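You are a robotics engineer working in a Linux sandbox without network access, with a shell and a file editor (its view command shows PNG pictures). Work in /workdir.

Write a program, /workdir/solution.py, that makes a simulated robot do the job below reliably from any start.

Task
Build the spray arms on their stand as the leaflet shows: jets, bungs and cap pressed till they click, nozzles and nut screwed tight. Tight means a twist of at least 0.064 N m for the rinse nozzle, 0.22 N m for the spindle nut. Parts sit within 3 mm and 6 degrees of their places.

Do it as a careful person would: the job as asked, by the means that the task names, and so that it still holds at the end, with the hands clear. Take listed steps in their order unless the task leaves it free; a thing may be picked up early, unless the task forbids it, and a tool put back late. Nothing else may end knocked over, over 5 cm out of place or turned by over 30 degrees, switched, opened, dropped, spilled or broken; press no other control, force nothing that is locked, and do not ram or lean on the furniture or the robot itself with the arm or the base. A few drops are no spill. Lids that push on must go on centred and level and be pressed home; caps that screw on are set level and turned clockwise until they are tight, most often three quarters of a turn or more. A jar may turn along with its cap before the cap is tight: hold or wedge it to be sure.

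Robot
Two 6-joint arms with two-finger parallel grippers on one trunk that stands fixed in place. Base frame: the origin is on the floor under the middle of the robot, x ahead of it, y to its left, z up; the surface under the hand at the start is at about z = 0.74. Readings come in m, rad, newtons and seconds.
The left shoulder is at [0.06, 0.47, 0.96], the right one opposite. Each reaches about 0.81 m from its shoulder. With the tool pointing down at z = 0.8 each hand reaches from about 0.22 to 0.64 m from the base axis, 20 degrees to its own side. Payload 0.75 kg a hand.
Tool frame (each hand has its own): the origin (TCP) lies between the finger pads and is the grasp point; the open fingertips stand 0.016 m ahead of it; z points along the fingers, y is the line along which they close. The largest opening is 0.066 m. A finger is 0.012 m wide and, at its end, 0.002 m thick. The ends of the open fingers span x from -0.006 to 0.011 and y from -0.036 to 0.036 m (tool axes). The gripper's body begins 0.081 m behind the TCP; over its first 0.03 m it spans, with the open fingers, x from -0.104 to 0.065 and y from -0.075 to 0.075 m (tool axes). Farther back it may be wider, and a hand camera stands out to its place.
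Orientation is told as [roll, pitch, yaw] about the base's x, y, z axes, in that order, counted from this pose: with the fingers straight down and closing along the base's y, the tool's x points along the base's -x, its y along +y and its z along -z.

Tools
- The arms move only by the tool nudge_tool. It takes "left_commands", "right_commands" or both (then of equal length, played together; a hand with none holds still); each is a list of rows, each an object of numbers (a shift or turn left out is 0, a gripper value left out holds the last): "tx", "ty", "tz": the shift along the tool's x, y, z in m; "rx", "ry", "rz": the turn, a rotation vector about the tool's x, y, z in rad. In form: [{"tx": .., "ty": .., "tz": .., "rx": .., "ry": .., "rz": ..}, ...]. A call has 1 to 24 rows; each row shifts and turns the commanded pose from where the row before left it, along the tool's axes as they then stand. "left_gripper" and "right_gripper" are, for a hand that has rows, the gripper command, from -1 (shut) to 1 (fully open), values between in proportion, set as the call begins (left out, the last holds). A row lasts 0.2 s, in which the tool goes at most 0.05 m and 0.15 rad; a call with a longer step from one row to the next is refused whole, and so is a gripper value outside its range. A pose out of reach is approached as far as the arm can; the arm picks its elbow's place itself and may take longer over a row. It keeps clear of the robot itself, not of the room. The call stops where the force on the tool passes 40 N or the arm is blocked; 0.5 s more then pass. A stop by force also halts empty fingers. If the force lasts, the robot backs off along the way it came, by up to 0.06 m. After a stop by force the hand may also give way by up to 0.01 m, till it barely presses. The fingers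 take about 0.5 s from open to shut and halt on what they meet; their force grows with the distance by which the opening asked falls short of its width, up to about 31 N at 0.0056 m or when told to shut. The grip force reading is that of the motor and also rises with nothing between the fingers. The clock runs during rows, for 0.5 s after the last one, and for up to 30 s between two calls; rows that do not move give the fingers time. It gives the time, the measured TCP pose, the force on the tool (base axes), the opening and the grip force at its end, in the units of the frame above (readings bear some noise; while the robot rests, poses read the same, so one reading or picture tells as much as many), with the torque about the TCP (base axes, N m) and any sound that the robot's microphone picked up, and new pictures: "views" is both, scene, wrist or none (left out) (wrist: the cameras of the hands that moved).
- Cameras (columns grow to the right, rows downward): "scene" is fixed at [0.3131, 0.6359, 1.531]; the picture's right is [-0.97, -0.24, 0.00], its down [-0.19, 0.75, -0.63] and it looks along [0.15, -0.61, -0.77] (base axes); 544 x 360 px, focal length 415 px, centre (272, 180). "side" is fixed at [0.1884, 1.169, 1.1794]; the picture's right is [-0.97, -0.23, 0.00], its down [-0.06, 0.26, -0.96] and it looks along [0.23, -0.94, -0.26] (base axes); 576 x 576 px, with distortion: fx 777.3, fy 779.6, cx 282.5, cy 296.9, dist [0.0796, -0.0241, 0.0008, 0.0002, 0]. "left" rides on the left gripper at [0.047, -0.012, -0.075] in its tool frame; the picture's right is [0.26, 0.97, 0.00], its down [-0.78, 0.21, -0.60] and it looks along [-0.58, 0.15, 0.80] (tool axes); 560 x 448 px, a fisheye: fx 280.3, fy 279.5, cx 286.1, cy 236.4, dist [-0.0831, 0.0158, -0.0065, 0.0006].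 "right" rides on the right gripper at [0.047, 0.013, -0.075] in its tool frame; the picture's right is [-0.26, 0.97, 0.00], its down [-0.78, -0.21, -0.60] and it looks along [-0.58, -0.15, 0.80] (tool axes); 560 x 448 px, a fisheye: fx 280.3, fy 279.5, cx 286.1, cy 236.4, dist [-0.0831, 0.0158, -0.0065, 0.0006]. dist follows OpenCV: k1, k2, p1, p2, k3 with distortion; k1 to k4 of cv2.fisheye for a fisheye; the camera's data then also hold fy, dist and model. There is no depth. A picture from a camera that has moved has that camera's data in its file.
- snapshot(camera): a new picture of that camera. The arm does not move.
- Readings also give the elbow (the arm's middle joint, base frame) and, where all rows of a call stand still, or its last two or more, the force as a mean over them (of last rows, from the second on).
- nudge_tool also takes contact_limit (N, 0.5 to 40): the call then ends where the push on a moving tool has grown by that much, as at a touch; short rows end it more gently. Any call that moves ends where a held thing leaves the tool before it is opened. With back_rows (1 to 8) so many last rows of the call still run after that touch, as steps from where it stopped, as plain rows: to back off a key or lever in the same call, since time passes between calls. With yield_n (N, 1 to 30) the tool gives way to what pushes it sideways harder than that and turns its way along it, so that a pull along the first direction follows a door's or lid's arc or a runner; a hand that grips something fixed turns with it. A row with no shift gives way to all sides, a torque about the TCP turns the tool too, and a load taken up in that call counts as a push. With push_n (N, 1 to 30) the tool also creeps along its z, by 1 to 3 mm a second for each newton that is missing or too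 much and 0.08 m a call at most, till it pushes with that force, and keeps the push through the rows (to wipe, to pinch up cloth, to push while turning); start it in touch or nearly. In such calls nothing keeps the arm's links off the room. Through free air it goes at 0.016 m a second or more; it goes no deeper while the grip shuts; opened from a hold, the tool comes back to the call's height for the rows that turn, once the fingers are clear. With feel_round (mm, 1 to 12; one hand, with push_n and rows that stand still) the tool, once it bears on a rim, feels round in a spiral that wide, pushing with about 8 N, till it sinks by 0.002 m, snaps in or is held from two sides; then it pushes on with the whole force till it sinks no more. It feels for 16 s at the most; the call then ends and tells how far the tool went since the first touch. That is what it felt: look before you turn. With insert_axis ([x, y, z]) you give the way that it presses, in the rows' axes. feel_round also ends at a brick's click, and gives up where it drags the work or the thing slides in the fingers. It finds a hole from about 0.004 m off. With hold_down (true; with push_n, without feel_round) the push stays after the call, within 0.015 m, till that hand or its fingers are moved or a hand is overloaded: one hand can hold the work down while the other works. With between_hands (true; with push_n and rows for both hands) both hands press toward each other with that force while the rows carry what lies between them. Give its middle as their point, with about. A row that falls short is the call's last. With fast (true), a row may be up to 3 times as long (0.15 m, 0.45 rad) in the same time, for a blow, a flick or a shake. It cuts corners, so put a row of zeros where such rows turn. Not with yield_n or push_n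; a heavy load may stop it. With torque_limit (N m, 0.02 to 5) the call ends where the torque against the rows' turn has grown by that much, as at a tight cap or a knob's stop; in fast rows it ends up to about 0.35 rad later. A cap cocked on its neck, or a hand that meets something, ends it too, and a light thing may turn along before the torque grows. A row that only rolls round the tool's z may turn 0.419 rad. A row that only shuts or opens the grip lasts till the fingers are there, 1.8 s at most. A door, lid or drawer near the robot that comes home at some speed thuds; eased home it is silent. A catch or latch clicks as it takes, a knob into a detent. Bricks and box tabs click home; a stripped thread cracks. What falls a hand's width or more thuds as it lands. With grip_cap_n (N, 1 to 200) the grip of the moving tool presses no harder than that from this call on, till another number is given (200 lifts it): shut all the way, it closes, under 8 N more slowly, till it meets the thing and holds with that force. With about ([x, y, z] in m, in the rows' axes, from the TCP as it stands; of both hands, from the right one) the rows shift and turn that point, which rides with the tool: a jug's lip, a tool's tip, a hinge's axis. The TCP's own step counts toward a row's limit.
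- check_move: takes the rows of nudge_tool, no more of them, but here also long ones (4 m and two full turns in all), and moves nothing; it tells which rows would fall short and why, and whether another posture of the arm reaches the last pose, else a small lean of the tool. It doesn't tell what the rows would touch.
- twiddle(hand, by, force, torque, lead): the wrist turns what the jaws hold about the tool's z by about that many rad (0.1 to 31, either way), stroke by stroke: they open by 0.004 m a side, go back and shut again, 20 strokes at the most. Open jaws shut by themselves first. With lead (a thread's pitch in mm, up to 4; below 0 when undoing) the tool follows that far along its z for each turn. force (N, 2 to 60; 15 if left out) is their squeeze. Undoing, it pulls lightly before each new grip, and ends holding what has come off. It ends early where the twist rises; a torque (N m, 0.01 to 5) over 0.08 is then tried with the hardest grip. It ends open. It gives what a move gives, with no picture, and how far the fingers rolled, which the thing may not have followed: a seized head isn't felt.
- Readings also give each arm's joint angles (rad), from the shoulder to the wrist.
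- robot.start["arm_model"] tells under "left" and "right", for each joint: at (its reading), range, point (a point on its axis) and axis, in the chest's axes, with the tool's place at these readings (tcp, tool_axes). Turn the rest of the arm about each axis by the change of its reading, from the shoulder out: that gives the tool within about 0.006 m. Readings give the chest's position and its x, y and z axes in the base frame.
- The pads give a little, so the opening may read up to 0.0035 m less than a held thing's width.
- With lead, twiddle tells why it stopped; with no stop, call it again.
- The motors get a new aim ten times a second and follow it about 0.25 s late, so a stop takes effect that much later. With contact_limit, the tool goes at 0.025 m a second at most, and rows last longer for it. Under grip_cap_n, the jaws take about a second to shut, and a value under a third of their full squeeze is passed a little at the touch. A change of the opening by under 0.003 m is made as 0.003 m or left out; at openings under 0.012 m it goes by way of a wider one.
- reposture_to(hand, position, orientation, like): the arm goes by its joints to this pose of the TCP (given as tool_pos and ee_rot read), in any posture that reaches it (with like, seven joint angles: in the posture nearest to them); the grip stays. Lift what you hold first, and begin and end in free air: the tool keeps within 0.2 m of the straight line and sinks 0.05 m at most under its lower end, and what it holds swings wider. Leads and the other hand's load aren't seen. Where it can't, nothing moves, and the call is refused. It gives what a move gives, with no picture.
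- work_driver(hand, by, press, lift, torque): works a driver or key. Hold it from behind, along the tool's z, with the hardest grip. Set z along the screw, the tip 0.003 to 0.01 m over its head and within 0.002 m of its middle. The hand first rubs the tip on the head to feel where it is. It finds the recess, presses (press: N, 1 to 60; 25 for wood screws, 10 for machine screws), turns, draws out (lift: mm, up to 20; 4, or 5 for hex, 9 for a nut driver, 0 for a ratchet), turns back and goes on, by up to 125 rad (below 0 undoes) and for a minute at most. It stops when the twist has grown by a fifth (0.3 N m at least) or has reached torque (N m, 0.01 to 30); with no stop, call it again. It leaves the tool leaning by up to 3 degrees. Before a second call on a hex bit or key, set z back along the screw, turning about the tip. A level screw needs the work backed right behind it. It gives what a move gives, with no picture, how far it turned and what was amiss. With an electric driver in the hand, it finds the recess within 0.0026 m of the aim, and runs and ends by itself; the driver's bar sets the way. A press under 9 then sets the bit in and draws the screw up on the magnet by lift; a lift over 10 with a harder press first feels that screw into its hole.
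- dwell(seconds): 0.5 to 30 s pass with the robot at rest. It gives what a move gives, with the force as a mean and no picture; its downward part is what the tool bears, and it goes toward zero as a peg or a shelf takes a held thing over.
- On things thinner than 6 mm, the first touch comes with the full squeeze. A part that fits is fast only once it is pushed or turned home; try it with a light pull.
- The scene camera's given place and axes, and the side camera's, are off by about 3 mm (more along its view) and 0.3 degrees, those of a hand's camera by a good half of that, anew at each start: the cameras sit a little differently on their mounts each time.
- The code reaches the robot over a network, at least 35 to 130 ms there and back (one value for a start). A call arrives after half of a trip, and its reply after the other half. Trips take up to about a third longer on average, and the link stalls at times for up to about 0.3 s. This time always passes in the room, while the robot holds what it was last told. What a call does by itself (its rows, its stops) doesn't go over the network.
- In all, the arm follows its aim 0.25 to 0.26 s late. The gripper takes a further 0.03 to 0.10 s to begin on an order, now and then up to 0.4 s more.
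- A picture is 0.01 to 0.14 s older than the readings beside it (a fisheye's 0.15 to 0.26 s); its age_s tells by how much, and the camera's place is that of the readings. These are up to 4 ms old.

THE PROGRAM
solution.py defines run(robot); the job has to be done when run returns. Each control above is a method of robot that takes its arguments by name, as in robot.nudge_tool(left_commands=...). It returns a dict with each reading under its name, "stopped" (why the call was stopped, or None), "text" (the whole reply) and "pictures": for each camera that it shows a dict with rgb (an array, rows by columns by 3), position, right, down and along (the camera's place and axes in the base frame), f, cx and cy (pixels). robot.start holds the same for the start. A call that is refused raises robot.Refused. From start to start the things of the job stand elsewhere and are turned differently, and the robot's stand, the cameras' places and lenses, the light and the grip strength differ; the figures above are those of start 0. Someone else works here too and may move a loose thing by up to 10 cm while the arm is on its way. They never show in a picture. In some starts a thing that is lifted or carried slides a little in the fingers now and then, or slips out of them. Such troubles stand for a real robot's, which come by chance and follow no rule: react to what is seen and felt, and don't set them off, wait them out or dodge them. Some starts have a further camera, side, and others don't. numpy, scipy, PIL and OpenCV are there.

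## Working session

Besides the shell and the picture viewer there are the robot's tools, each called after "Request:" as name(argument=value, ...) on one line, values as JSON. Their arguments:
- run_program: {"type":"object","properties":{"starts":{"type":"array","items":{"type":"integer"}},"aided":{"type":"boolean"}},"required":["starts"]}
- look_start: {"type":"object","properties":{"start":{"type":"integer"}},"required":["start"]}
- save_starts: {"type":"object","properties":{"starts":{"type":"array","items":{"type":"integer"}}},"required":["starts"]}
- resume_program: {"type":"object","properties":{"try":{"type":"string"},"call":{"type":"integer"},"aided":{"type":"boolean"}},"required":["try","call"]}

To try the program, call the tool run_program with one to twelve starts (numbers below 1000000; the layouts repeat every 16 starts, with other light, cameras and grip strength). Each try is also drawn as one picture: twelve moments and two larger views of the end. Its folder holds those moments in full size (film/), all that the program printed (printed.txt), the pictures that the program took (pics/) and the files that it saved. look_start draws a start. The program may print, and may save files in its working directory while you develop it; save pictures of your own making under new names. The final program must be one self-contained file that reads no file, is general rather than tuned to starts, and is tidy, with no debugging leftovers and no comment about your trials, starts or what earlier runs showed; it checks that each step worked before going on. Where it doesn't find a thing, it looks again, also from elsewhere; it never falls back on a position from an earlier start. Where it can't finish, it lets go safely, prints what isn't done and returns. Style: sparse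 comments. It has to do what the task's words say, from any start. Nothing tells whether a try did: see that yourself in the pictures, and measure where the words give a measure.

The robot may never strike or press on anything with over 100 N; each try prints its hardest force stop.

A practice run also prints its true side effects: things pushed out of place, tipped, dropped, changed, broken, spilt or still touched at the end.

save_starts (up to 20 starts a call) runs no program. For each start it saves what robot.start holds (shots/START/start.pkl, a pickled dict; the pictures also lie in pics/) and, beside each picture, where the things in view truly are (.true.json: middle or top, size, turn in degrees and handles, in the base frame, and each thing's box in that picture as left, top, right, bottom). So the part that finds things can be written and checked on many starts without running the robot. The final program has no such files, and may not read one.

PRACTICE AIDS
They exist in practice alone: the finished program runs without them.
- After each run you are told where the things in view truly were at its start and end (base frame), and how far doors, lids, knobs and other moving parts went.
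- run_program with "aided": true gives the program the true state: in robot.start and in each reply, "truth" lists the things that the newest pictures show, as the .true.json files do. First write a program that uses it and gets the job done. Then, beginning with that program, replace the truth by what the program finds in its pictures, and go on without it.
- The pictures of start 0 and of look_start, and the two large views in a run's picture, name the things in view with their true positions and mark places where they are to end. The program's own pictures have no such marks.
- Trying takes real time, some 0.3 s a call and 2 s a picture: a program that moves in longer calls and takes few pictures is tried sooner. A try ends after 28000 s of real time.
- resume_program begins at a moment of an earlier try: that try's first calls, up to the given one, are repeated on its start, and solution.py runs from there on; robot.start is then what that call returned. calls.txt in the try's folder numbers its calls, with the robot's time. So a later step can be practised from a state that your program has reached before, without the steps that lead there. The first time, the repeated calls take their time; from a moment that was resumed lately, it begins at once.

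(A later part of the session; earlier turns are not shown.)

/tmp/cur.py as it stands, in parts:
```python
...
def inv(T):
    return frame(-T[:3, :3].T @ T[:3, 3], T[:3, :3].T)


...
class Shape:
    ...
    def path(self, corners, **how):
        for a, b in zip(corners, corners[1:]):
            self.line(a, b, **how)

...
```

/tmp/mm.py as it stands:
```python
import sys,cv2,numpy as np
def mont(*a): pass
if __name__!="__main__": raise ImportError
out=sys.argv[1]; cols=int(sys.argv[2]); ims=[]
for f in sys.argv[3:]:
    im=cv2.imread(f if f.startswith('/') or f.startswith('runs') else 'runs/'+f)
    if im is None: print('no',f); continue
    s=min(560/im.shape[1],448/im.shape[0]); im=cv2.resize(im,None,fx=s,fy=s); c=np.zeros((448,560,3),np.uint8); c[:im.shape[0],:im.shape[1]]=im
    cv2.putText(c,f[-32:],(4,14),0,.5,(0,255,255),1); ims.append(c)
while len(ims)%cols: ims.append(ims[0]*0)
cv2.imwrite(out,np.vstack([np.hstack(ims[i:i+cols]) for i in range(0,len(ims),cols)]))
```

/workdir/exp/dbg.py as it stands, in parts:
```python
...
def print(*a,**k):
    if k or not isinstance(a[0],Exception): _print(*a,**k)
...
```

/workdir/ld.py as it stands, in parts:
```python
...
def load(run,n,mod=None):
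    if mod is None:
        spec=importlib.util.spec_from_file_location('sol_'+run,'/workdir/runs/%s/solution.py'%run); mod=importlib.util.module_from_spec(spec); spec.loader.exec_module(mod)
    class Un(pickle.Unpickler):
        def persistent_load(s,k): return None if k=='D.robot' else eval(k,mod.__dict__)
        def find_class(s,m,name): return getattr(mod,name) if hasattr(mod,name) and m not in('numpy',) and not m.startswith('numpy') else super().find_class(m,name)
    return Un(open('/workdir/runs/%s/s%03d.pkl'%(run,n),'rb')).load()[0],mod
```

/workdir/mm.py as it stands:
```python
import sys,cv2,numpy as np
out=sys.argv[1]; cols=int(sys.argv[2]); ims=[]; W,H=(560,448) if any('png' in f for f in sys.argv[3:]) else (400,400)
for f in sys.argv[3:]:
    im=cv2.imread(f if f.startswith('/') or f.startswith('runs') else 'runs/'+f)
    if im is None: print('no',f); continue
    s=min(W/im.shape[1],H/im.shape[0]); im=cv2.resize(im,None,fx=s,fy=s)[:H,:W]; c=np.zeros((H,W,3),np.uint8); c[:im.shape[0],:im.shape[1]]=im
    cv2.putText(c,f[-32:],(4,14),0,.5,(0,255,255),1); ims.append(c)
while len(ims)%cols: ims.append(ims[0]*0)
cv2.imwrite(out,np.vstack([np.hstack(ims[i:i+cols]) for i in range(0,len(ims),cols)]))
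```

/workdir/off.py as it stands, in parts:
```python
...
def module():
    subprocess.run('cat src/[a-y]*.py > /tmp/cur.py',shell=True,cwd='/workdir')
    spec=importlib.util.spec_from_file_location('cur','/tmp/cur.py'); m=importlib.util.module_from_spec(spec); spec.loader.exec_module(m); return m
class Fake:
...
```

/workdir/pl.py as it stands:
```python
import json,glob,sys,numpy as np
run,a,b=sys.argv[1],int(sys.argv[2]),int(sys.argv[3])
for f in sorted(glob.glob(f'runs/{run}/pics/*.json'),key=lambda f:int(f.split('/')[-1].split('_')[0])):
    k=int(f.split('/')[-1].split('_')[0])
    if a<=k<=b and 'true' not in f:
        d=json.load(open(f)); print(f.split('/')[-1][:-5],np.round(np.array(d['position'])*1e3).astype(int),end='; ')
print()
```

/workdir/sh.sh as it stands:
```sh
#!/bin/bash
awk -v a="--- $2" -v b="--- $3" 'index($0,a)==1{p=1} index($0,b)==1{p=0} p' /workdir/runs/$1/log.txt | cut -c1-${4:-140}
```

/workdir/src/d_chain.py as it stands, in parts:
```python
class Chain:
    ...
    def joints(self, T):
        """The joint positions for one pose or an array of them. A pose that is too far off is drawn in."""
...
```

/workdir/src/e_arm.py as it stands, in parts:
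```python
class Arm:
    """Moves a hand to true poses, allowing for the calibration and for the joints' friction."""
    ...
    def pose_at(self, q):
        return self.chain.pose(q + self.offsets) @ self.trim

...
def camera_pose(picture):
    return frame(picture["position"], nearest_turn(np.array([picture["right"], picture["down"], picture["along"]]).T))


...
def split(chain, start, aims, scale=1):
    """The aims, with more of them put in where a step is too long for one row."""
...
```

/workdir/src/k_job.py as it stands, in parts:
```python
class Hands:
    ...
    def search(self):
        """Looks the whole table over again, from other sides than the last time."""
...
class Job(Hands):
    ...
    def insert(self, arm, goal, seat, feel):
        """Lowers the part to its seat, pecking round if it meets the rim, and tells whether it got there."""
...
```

```bash
cd /workdir; grep -h -B3 "something is in" runs/035_start*/log.txt | grep -E 'settle|insert|pick|^--$' | cut -c1-150; ./sh.sh 035_start54 s009 s013 170 | grep -v fit_stand | head -64
```

```text
pick L jet(475,282,751 t90 h-136 tr1) 63  @151 385s
  fit#42 pick 0.88 71 [  1.4  -0.1  -0.8  21.6 -22.5 -34. ] 
  settle [ 1.8  0.4 -5.8] [-0.4  0.3 -5.4]
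--
pick L jet(475,283,751 t90 h-137 tr2) 12  @159 413s
  fit#43 pick 0.89 74 [ -0.4  -0.1  -0.1  14.7 -15.7 -10.3] 
  settle [-2.5  1.  -5.3] [ 1.   1.1 -5.6]
--
  insert L goal bung x136 z10 [342,-152,781 y-100 t0] False  @218 578s
    settle [ -5.9   3.5 -25.2] [ -3.4   3.4 -18.6]
--
  insert L goal bung x136 z10 [369,-140,781 y-99 t0] False  @254 630s
    settle [  8.3 -15.9   2.3] [  8.3 -17.4   1.5] [  7.  -16.3  -0.6]
--
  insert R goal spacer x0 z50 [392,-7,788 y-99 t0] False  @332 805s
    settle [-0.8 -1.1 -4.8] [-0.4 -1.6 -4.8]
--
  insert R goal nut x0 z92 [427,15,830 y-91 t1] False  @753 1536s
    settle [-1.8 -1.   0.5] [ 1.   1.  -0.1] [-0.4 -0.9 -4.3]
--- s009 call 145 t 368 cpu 59
pick L jet(461,406,747 t90 h-58 tr1) 72  @145 368s
  fit#39 pick 0.94 76 [ -0.4  -0.3   0.1 -16.5 -10.4 -19.1] 
  settle [-0.9 -0.2 -0.5]
  grip 11.0 w11.3 g0 F[-2.  0.  1.]
  !! Trouble the fingers missed the jet
recover   @149 381s
--- s010 call 151 t 383 cpu 62
inspect jet(461,405,747 t90 h-59 tr0)  @151 383s
  -> [jet(420,408,746 t90 h-118 tr2)] 
--- s011 call 153 t 392 cpu 67
pick L jet(420,408,746 t90 h-118 tr2) 63  @153 392s
  fit#40 pick 0.93 70 [-0.2  0.4 -0.2  4.6 -2.4 -6.6] 
  settle [-2.5  1.  -0.6] [-1.2  0.9 -0.5] [-0.  -0.8 -0.6]
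  grip 5.0 w13.7 g25 F[-2.  0.  1.]
  fit#41 check_held 0.89 34 [-2.   0.2 -1.7 -0.4 -8.5 -0.3] 
  -> True [414,401,787 y62 t45] cost 2.2
place L goal jet x72 z10  @159 411s
  fit#42 check_held 0.92 34 [ 0.7 -0.1 -1.   0.4 17.5  0.6] 
  insert L goal jet x72 z10 [408,-75,778 y-80 t0] False  @162 425s
    settle [-3.   2.1 -2.4] [-1.3  2.6 -4.1] [-0.5 -0.9 -0. ]
    lead [ 0.3 -1.3 -7.2] w13.7 g26 F[-2.  6.  0.]
    sunk [0.6 0.7 4.9]
    worked [1.  0.7 4. ]
    settle [ 0.2  0.8 -1.5] [ 0.5 -0.  -0.2]
    lead [ 1.1 -0.9 -7. ] w13.7 g25 F[-1.  5.  1.]
    sunk [ 0.2 -0.6  5.2]
    worked [ 1.1 -0.1  3.7]
    settle [-1.2 -0.5 -0.3] [ 0.2 -0.2 -0. ]
    lead [ 0.5 -1.8 -2.9] w13.7 g26 F[-1.  1.  3.]
    sunk [-0.   0.6  9.1]
    worked [ 0.6 -0.4  3.9]
    settle [ 0.8  2.  -0.2] [-0.7 -1.2  0.7] [-1.4 -1.1 -0.1]
    lead [ 0.  -1.6 -1.6] w13.7 g25 F[-3.  6.  5.]
    sunk [-1.2  0.6 10.6]
    worked [-0.7 -1.8  4.1]
    -> False [-0.1 -0.1 20.7] [399,-75,819 y-179 t-44] w13.7 g25 F[ 0. -1. -3.]
  fit#44 check_held 0.92 36 [ 0.1 -0.  -0.2  1.9 15.3  1.9] 
  insert L goal jet x72 z10 [407,-75,781 y-80 t0] False  @182 460s
    settle [-0.1  1.   1.3] [0.6 1.1 0. ] [-0.5 -1.2 -0.4]
    lead [ 0.2 -0.4 -6.2] w13.7 g25 F[-2.  5.  1.]
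    sunk [-0.6  0.9  6.2]
    worked [-0.4  0.   0.7]
    -> True [-0.4  0.   0.7] [398,-75,802 y-179 t-44] w13.7 g26 F[ 1. -4.  7.]
  lead [ 0.2  0.  -0.1] w13.7 g25 F[ 2. -5. 18.]
  lead [ 0.   0.1 -0.1] w13.7 g25 F[ 4. -9. 25.]
  lead [-0.   0.   0.2] w13.7 g26 F[ 5. -9. 29.]
  lead [-0.2 -0.2  0.2] w13.7 g25 F[-1.  4.  4.]
  grip 23.2 w23.8 g0 F[-2.  4.  1.]
  examine L goal jet x72 z10  @193 476s
    fit#47 behold 0.88 53 [-0.2 -0.1 -1.6  3.1 -8.4 -0. ] 
    => filled True done False proud 0.2 [([407.0, -75.0, 794.0], 0, 171.0)]
--- s012 call 194 t 480 cpu 72
press_again goal jet x72 z10  @194 480s
  grip 0.0 w0.0 g26 F[-1. -1. -0.]
  settle [-0.1 -2.7 -2.2] [-0.6 -0.3  2. ] [1.5 0.3 0.9] [ 0.2  1.4 -0.5]
  lead [ 1.4  0.8 -4.6] w0.0 g26 F[-2. -4.  2.]
  heard snap stopped None @204
  lead [ 0.  -0.3 -1.7] w0.0 g25 F[-2. -2. 18.]
  lead [ 0.  -0.   0.1] w0.0 g26 F[-1. -0.  8.]
  examine R goal jet x72 z10  @206 505s
    fit#50 behold 0.98 58 [ 0.1  0.1 -0.5  0.   3.3  0. ] 
    => filled True done True proud 0.0 [([408.0, -75.0, 793.0], 0, 171.0)]
```

```bash
cd /workdir; ./sh.sh 035_start54 s028 s029 150 | grep -v -E 'fit#|lead|settle' | head -50; ./sh.sh 035_start47 s017 s021 200 | grep -E 'inspect|search|->|bung\(' | cut -c1-250 | head -20; grep -m1 -A3 survey runs/035_start47/log.txt | cut -c1-700
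```

```text
--- s028 call 346 t 919 cpu 132
pick L bung(510,414,750 t90 h84 tr1) 63  @346 919s
  grip 12.0 w20.3 g27 F[-3. -2.  2.]
  -> True [510,424,792 y-96 t45] cost 1.5
place L goal bung x-136 z10  @353 936s
  insert L goal bung x-136 z10 [369,130,781 y-79 t0] False  @355 947s
    sunk [0.4 1.8 7.6]
    worked [0.8 3.2 4.9]
    sunk [0.3 0.2 6.9]
    worked [-0.2 -0.8  3.7]
    -> True [-0.2 -0.8  3.7] [376,140,805 y51 t-46] w20.3 g28 F[-3.  1.  8.]
  insert L goal bung x-136 z10 [370,131,780 y-80 t0] False  @373 977s
    sunk [1.2 0.2 7.9]
    worked [0.9 0.5 5. ]
    -> True [0.9 0.5 5. ] [370,143,805 y-269 t-45] w20.3 g28 F[-2.  2.  9.]
  insert L goal bung x-136 z10 [367,131,781 y-79 t0] True  @387 1006s
    sunk [1.1 0.7 7.5]
    worked [0.7 0.4 4.9]
    -> True [0.7 0.4 4.9] [356,128,807 y-169 t-40] w20.3 g27 F[-2.  2.  8.]
  insert L goal bung x-136 z10 [367,131,781 y-79 t0] True  @399 1030s
    sunk [-0.  -0.1  6.6]
    worked [0.2 0.4 4.3]
    -> True [0.2 0.4 4.3] [379,134,806 y11 t-41] w20.3 g28 F[-0.  0.  8.]
  !! Trouble the bung would not go on
recover   @411 1048s
  set_down L [78]  @413 1050s
    grip 29.8 w30.4 g0 F[-2. -0.  2.]
inspect bung(732,-319,751 t0 h-0 tr0)  @249 626s
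  -> [spacer(599,-324,751 t0 h0 tr1)] lost
pick L bung(632,92,753 t9 h-0 tr1) 7  @251 633s
  -> True [629,92,799 y-50 t27] cost 1.0
    -> True [ 0.3 -1.7  3.5] [445,73,810 y-124 t36] w20.7 g28 F[-3.  2.  9.]
search   @283 705s
survey   @0 0s
  stand stand(613,-92,743 t0 h86 tr1) trays [tray(536,-386,742 t0 h-1 tr1),tray(548,167,742 t0 h3 tr1)]
  wide arm(546,219,750 t0 h3 tr1) narrow arm(538,-443,749 t1 h-1 tr1) jet(561,183,750 t90 h-100 tr1) jet(621,175,750 t90 h-154 tr1) jet(477,103,754 t0 h0 tr1) jet(526,106,756 t0 h0 tr1) jet(577,109,755 t0 h-0 tr1) jet(525,300,744 t90 h-104 tr1) nozzle(428,-409,753 t0 h-0 tr1) nozzle(420,-340,753 t0 h-0 tr1) nozzle(537,-256,749 t0 h-0 tr1) nozzle(587,-276,748 t0 h0 tr1) cap(598,-378,750 t0 h-0 tr1) nut(732,-319,746 t0 h-0 tr1) bung(632,92,753 t9 h-0 tr1) bung(732,-319,751 t0 h-0 tr0) ring(539,-323,753 t0 h-0 tr1) ring(537,-377,754 t0 h-0 tr1) spacer(599,-324,751 t0 h0 tr1)
--- s002 call 24 t 78 cpu 35
```

```bash
cd /workdir; cat > /tmp/e.py <<'EOF'
import glob,re,collections
C=collections.defaultdict(lambda:[0,0,0])
for f in sorted(glob.glob('runs/03[2-5]_start*/log.txt')):
    for blk in open(f).read().split('--- s'):
        m=re.search(r'^pick \w (\w+)[^(]*\(.* t(\d+) h.*\) (\d+)  @',blk,re.M)
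        if not m: continue
        t=int(m.group(2)); key=(m.group(1),'lying' if 50<t<130 else 'up' if t<=50 else 'flip','end' if int(m.group(3))>=72 else 'side')
        head=blk.split('\nplace')[0].split('\nset_down')[0].split('\nrecover')[0]
        if '-> False' in head: C[key][2]+=1; continue
        C[key][0]+=1
        if '!!' in head: C[key][1]+=1; print(f[5:-8],blk[:3],m.group(0),re.search(r'!! Trouble (.*)',head).group(1)[:50])
for k,v in sorted(C.items()): print(k,v)
EOF
python3 /tmp/e.py; ls runs/035_start47/pics | grep png | sed -n '100,125p' | tr '\n' ' '; python3 pl.py 035_start47 255 275
```

```text
032_start7 017 pick L bung(412,112,749 t180 h-180 tr2) 43  @ the left arm fell short: stopped in row 4 (left ha
033_start1 012 pick L bung(620,264,754 t0 h-0 tr1) 1  @ the left arm fell short: stopped in row 5 (left ha
033_start1 019 pick R narrow arm(538,-339,749 t1 h-0 tr1) 69  @ the fingers missed the narrow arm
033_start6 013 pick L jet(430,392,746 t90 h-67 tr1) 72  @ the fingers missed the jet
033_start8 019 pick R narrow arm(487,-292,749 t0 h-1 tr1) 70  @ the right arm fell short: stopped in row 6 (right 
033_start9 009 pick L jet(477,282,752 t90 h-136 tr1) 63  @ something is in the left hand's way
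034_start38 021 pick L jet(446,392,746 t90 h-35 tr1) 18  @ the fingers missed the jet
034_start38 023 pick L jet(448,393,746 t90 h-45 tr2) 18  @ the fingers missed the jet
034_start38 025 pick L jet(449,391,746 t90 h-46 tr2) 16  @ the fingers missed the jet
035_start41 009 pick L jet(475,282,751 t90 h-136 tr1) 63  @ something is in the left hand's way
035_start41 011 pick L jet(475,283,751 t90 h-137 tr2) 12  @ something is in the left hand's way
035_start44 012 pick L jet(434,343,747 t90 h156 tr1) 73  @ the jet is not in the fingers as it should be
035_start54 009 pick L jet(461,406,747 t90 h-58 tr1) 72  @ the fingers missed the jet
('bung', 'flip', 'side') [5, 1, 3]
('bung', 'lying', 'end') [9, 0, 2]
('bung', 'lying', 'side') [33, 0, 1]
('bung', 'up', 'side') [91, 1, 15]
('cap', 'flip', 'side') [1, 0, 0]
('cap', 'lying', 'side') [1, 0, 0]
('cap', 'up', 'side') [34, 0, 0]
('jet', 'flip', 'side') [6, 0, 0]
('jet', 'lying', 'end') [25, 3, 3]
('jet', 'lying', 'side') [140, 6, 4]
('jet', 'up', 'side') [165, 0, 0]
('narrow', 'up', 'side') [36, 2, 0]
('nozzle', 'flip', 'side') [9, 0, 0]
('nozzle', 'lying', 'side') [55, 0, 0]
('nozzle', 'up', 'side') [99, 0, 0]
('nut', 'up', 'side') [36, 0, 0]
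('ring', 'up', 'side') [83, 0, 1]
('spacer', 'up', 'side') [36, 0, 1]
('wide', 'up', 'side') [47, 0, 0]
348_right.png 349_right.png 350_right.png 353_left.png 357_left.png 358_left.png 363_left.png 364_left.png 367_right.png 371_right.png 373_right.png 385_right.png 399_right.png 401_right.png 412_right.png 413_right.png 419_right.png 420_right.png 429_right.png 431_right.png 436_right.png 438_right.png 448_right.png 449_right.png 453_right.png 454_right.png 258_left [374  77 920]; 259_left [316  17 922]; 261_right [279  16 829]; 265_right [281  16 827]; 268_right [ 386 -141  907]; 
```

```bash
cd /workdir; cat > /tmp/q.py <<'EOF'
import sys; sys.path.insert(0,'/workdir')
from off import *
m=module()
for run,n,lo,hi in (('035_start43',13,215,245),('035_start44',15,250,285)):
    job,_=ld.load(run,n,m); st=pickle.load(open('/workdir/shots/0/start.pkl','rb')); arm=job.arms[0]
    nominal=m.Arm(Fake(st),'left').mount
    for f in sorted(glob.glob(f'/workdir/runs/{run}/pics/*_left.json')):
        k=int(f.split('/')[-1].split('_')[0])
        if lo<k<hi:
            d=json.load(open(f)); q=arm.chain.joints(m.camera_pose(d)@m.inv(nominal)); print(run,k,np.round(arm.pose_at(q)[:3,3]*1e3),np.round(q,2))
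    print('offsets',np.round(arm.offsets,3))
EOF
python3 /tmp/q.py
```

```text
035_start43 217 [446. 217. 797.] [-0.46  0.87  1.29 -0.33  1.08 -0.99]
035_start43 221 [450. 221. 790.] [-0.45  0.89  1.27 -0.32  1.08 -1.01]
035_start43 222 [397. 260. 788.] [-0.54  0.65  1.71 -0.07  0.73 -0.62]
035_start43 226 [388. 269. 842.] [-0.5   0.47  1.79 -0.16  0.77  0.74]
035_start43 227 [386. 257. 841.] [-0.6   0.47  1.78  0.03  0.75 -0.88]
035_start43 228 [391. 278. 791.] [-0.13  0.68  1.96 -1.3   0.8  -0.76]
035_start43 235 [393. 279. 784.] [-0.13  0.7   1.95 -1.31  0.79 -0.73]
035_start43 237 [ 346. -118.  829.] [-1.21  1.04  1.03  0.8   0.46 -1.26]
offsets [-0.02   0.007 -0.001  0.073  0.044  0.057]
035_start44 252 [406. 266. 788.] [-0.53  0.66  1.7  -0.03  0.74  0.04]
035_start44 256 [396. 278. 842.] [-0.47  0.47  1.78 -0.13  0.78  0.87]
035_start44 257 [391. 267. 839.] [-0.58  0.48  1.78  0.06  0.77 -0.77]
035_start44 260 [409. 274. 797.] [-0.19  0.98  1.33 -0.69  1.44  2.57]
035_start44 263 [405. 276. 791.] [-0.19  0.98  1.35 -0.69  1.42  2.58]
035_start44 265 [ 363. -106.  824.] [-1.23  1.16  0.75  0.68  0.84  1.92]
035_start44 277 [394. -41. 815.] [-0.93  1.25  0.47 -0.2   1.27  1.01]
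035_start44 278 [567. 123. 801.] [-0.45  1.17  0.74 -0.58  1.01  1.4 ]
035_start44 282 [565. 120. 796.] [-0.45  1.18  0.75 -0.58  1.    1.39]
035_start44 283 [ 368. -139.  829.] [-1.05  1.25  0.49 -0.24  0.87  0.46]
offsets [-0.008  0.007 -0.002  0.036  0.037 -0.052]
```

```bash
cd /workdir; ./sh.sh 035_start43 s013 s014 200 | sed -n 6,22p;  ./sh.sh 035_start44 s015 s016 200 | sed -n 6,22p; python3 mm.py v/m1.png 3 035_start43/pics/237_left.png 035_start44/pics/265_left.png 035_start47/film/$(ls runs/035_start47/film | head -1); ls runs/035_start47/film
```

```text
  fit#60 check_held 0.89 47 [ 0.5 -0.1 -0.7  1.3  5.9 -0.6] 
  -> True [499,232,800 y10 t25] cost 0.5
place L goal bung x136 z10  @216 571s
  fit#61 check_held 0.71 40 [-0.3  0.2  0.6  1.4 -0.3 -0.6] 
  fit#62 fit_stand 0.91 272 [-0.1  0.6  0.3  0.9 -0.5  1.   0.5  0.2 -0.7] [-0.3 -0.2 -1.2 -3.2]
  insert L goal bung x136 z10 [342,-152,781 y-100 t0] False  @218 578s
    settle [ -5.9   3.5 -25.2] [ -3.4   3.4 -18.6]
    !! Trouble something is in the left hand's way
recover   @220 583s
  set_down L [78]  @222 585s
    fit#63 check_held 0.85 47 [ 0.3 -0.  -0.3  1.4  6.  -0.6] 
    settle [-1.4 -1.2  0.6]
    grip 29.8 w30.3 g0 F[-1.  1.  1.]
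  fit#68 check_held 0.81 43 [-0.   0.1 -0.8  1.6  6.9 -0.9] 
  -> True [564,121,796 y-90 t29] cost 0.8
place L goal bung x136 z10  @240 603s
  fit#69 check_held 0.85 45 [ 0.1  0.  -0.  -0.3  0.1  0.2] 
  fit#70 fit_stand 0.92 244 [-0.1  0.1 -0.2  0.7 -0.4 -0.2  0.1  0.1  0.9] [-0.4 -0.1 -1.3 -6.3]
  insert L goal bung x136 z10 [369,-140,781 y-99 t0] False  @241 608s
    settle [-3.3  2.5 -6. ] [-0.8  0.6  0.6] [ 0.8 -2.4  1.4]
    lead [ 0.3 -1.7 -2.4] w20.4 g28 F[-1.  2.  1.]
    sunk [-0.5 -0.5  8.2]
    worked [-0.4 -0.7  2.2]
    -> True [-0.4 -0.7  2.2] [367,-138,811 y-79 t28] w20.4 g28 F[ 2. -4.  9.]
  lead [ 0.1  0.3 -1.2] w20.4 g29 F[-0. -1. 15.]
  lead [-0.1  0.  -0.3] w20.4 g29 F[ 4. -7. 19.]
  lead [-0.1  0.3 -0.8] w20.4 g28 F[ 2. -4. 20.]
  lead [-0.1  0.1 -0.5] w20.4 g28 F[ 5. -8. 24.]
  lead [-0.2  0.9 -2. ] w20.7 g29 F[  5. -10.  25.]
  lead [-0.1  0.4  0.4] w20.4 g28 F[-3.  4.  4.]
00_0s.png
01_56s.png
02_124s.png
03_197s.png
04_312s.png
05_434s.png
06_679s.png
07_894s.png
08_1107s.png
09_1366s.png
10_1596s.png
11_1884s.png
```

View /workdir/v/m1.png

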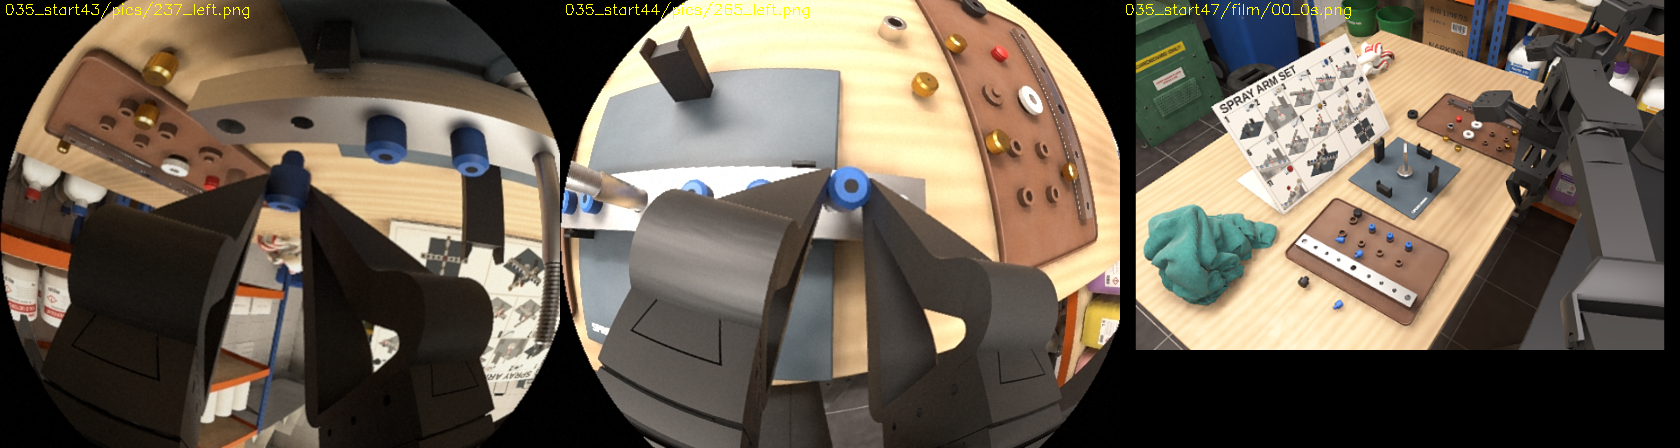

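```bash
cd /workdir; sed -i "s/13,215,245/13,238,275/; s/15,250,285/15,282,300/" /tmp/q.py; python3 /tmp/q.py;  ./sh.sh 035_start44 s015 s016 200 | sed -n 23,50p | grep -v fit#
```

```text
035_start43 248 [300. -78. 826.] [-1.15  1.19  0.53 -0.03  1.28 -0.56]
035_start43 250 [498. 234. 804.] [-0.6   0.75  1.53  0.48  0.57 -1.27]
035_start43 256 [499. 233. 800.] [-0.6   0.76  1.53  0.49  0.56 -1.28]
035_start43 258 [ 339. -149.  816.] [-1.12  1.34  0.31 -0.11  1.01  0.04]
035_start43 263 [401. 270. 797.] [-0.29  0.66  1.75 -0.68  0.8   1.99]
035_start43 267 [398. 276. 844.] [-0.47  0.47  1.77 -0.16  0.77  0.74]
035_start43 269 [390. 269. 844.] [-0.56  0.47  1.77  0.02  0.79 -0.87]
035_start43 270 [409. 266. 805.] [-0.51  0.62  1.68 -0.07  0.78 -0.07]
035_start43 274 [408. 267. 800.] [-0.51  0.64  1.68 -0.06  0.78 -0.08]
offsets [-0.02   0.007 -0.001  0.073  0.044  0.057]
035_start44 283 [ 368. -139.  829.] [-1.05  1.25  0.49 -0.24  0.87  0.46]
035_start44 297 [ 367. -139.  830.] [-1.14  1.25  0.5   0.15  0.87 -0.33]
offsets [-0.008  0.007 -0.002  0.036  0.037 -0.052]
  insert L goal bung x136 z10 [369,-140,781 y-99 t0] False  @254 630s
    settle [  8.3 -15.9   2.3] [  8.3 -17.4   1.5] [  7.  -16.3  -0.6]
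    !! Trouble something is in the left hand's way
recover   @257 637s
  set_down L [78]  @259 639s
    settle [-0.6  2.6  0.3]
    grip 29.9 w30.6 g0 F[-2.  2.  1.]
```

```bash
cd /workdir; python3 pl.py 035_start54 150 200; python3 pl.py 033_start6 205 250;  ./sh.sh 033_start6 s013 s015 200 | head -12; ./sh.sh 035_start44 s012 s014 200 | head -16
```

```text
158_left [373 152 897]; 161_left [391 277 883]; 165_left [388 277 876]; 167_left [372  46 838]; 178_left [365  66 897]; 181_left [415 383 867]; 186_left [410 443 907]; 187_left [402 353 901]; 189_left [386 316 812]; 194_left [387 318 808]; 198_left [377 -62 904]; 
205_left [340 240 811]; 208_left [338 242 802]; 212_left [385 -41 910]; 223_left [453 -59 942]; 225_left [ 325   88 1032]; 226_left [286   8 969]; 228_left [414 124 980]; 230_left [332 118 986]; 231_left [483 206 961]; 232_left [459 230 972]; 233_left [464 466 982]; 234_left [328 398 987]; 235_left [351 272 989]; 238_right [ 324  -56 1030]; 239_right [415 -92 971]; 241_right [279  25 972]; 242_right [ 331 -115  990]; 243_right [ 478 -199  962]; 244_right [ 462 -224  972]; 246_right [ 465 -464  981]; 247_right [ 329 -397  985]; 248_right [ 352 -269  990]; 
--- s013 call 208 t 546 cpu 68
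pick L jet(430,392,746 t90 h-67 tr1) 72  @208 546s
  fit#48 pick 0.89 70 [-0.8  0.4 -0.2 28.4 12.2 22.4] 
  settle [-0.8  0.2 -1.8] [-0.4  0.2 -1.4] [ 0.4  0.1 -1.1]
  grip 11.0 w24.6 g28 F[-7. -0. 10.]
  !! Trouble the fingers missed the jet
recover   @214 579s
  grip 33.9 w34.3 g0 F[-2.  0.  1.]
--- s014 call 217 t 582 cpu 70
inspect jet(429,392,746 t90 h-66 tr0)  @217 582s
  -> [jet(430,394,746 t90 h-71 tr2)] 
--- s012 call 202 t 504 cpu 69
pick L jet(434,343,747 t90 h156 tr1) 73  @202 504s
  fit#56 pick 0.84 66 [-0.8  1.4 -0.8  2.8  6.4 19.7] 
  settle [-0.4 -0.9 -1.5] [-1.6 -0.4 -0.1] [-0.3  0.3  0.4]
  grip 11.0 w20.7 g34 F[-2. -0.  1.]
  fit#57 check_held 0.30 14 [-0.8 -0.4  0.1 -0.7  0.2 -1.8] 
  fit#58 check_held 0.46 22 [ -2.4  -0.2   2.5  -1.    3.9 -10.6] 
  !! Trouble the jet is not in the fingers as it should be
recover   @209 524s
  set_down L [78]  @211 526s
    fit#59 check_held 0.42 20 [-0.7  0.3 -0.2  0.1  0.2  0.3] 
    fit#60 check_held 0.34 16 [ 1.2  0.1 -1.4 -4.9  7.3 23.4] 
    settle [1.1 0.5 0.4]
    grip 30.2 w30.6 g0 F[-2.  1.  1.]
--- s013 call 215 t 538 cpu 74
inspect jet(400,268,752 t90 h60 tr0)  @215 538s
```

```bash
cd /workdir && ls && ls src && wc -l src/* && cat build.py
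```

```text
an1.py
an2.py
an3.py
an4.py
an5.py
an6.py
bs.py
bt.py
build.py
c1.py
c2.py
c3.py
c4.py
cal1.py
cal2.py
cal3.py
cal4.py
cal5.py
cal6.py
cal7.py
cal8.py
calib0.pkl
calib13.pkl
calib9.pkl
chk.py
dev.py
ed.py
exp
feas.py
fing.pkl
fing.py
fing2.py
fing3.py
geo.py
kin.py
ld.py
lg.py
mm.py
mont.py
off.py
old
p1.py
pics
pl.py
plot.py
poses.pkl
runs
sh.sh
shots
solution.py
src
st1.py
start0
t1.py
t10.py
t11.py
t12.py
t13.py
t2.py
t3.py
t4.py
t5.py
t6.py
t7.py
t8.py
t9.py
tr.py
tri.py
trials.txt
tw.py
tw2.py
und.py
v
vis0.py
zoom.py
a_base.py
b_shape.py
c_eye.py
d_chain.py
e_arm.py
f_models.py
g_cal.py
h_look.py
i_world.py
j_plan.py
k_job.py
   116 src/a_base.py
    85 src/b_shape.py
   203 src/c_eye.py
    49 src/d_chain.py
   199 src/e_arm.py
   193 src/f_models.py
    83 src/g_cal.py
   189 src/h_look.py
   256 src/i_world.py
   260 src/j_plan.py
   544 src/k_job.py
  2177 total
import sys,glob
parts=[open(f).read().strip('\n') for f in sorted(glob.glob('/workdir/src/*.py'))]+[open(f).read() for f in sys.argv[1:]]
open('/workdir/solution.py','w').write('\n\n\n'.join(parts).rstrip('\n')+'\n')
```

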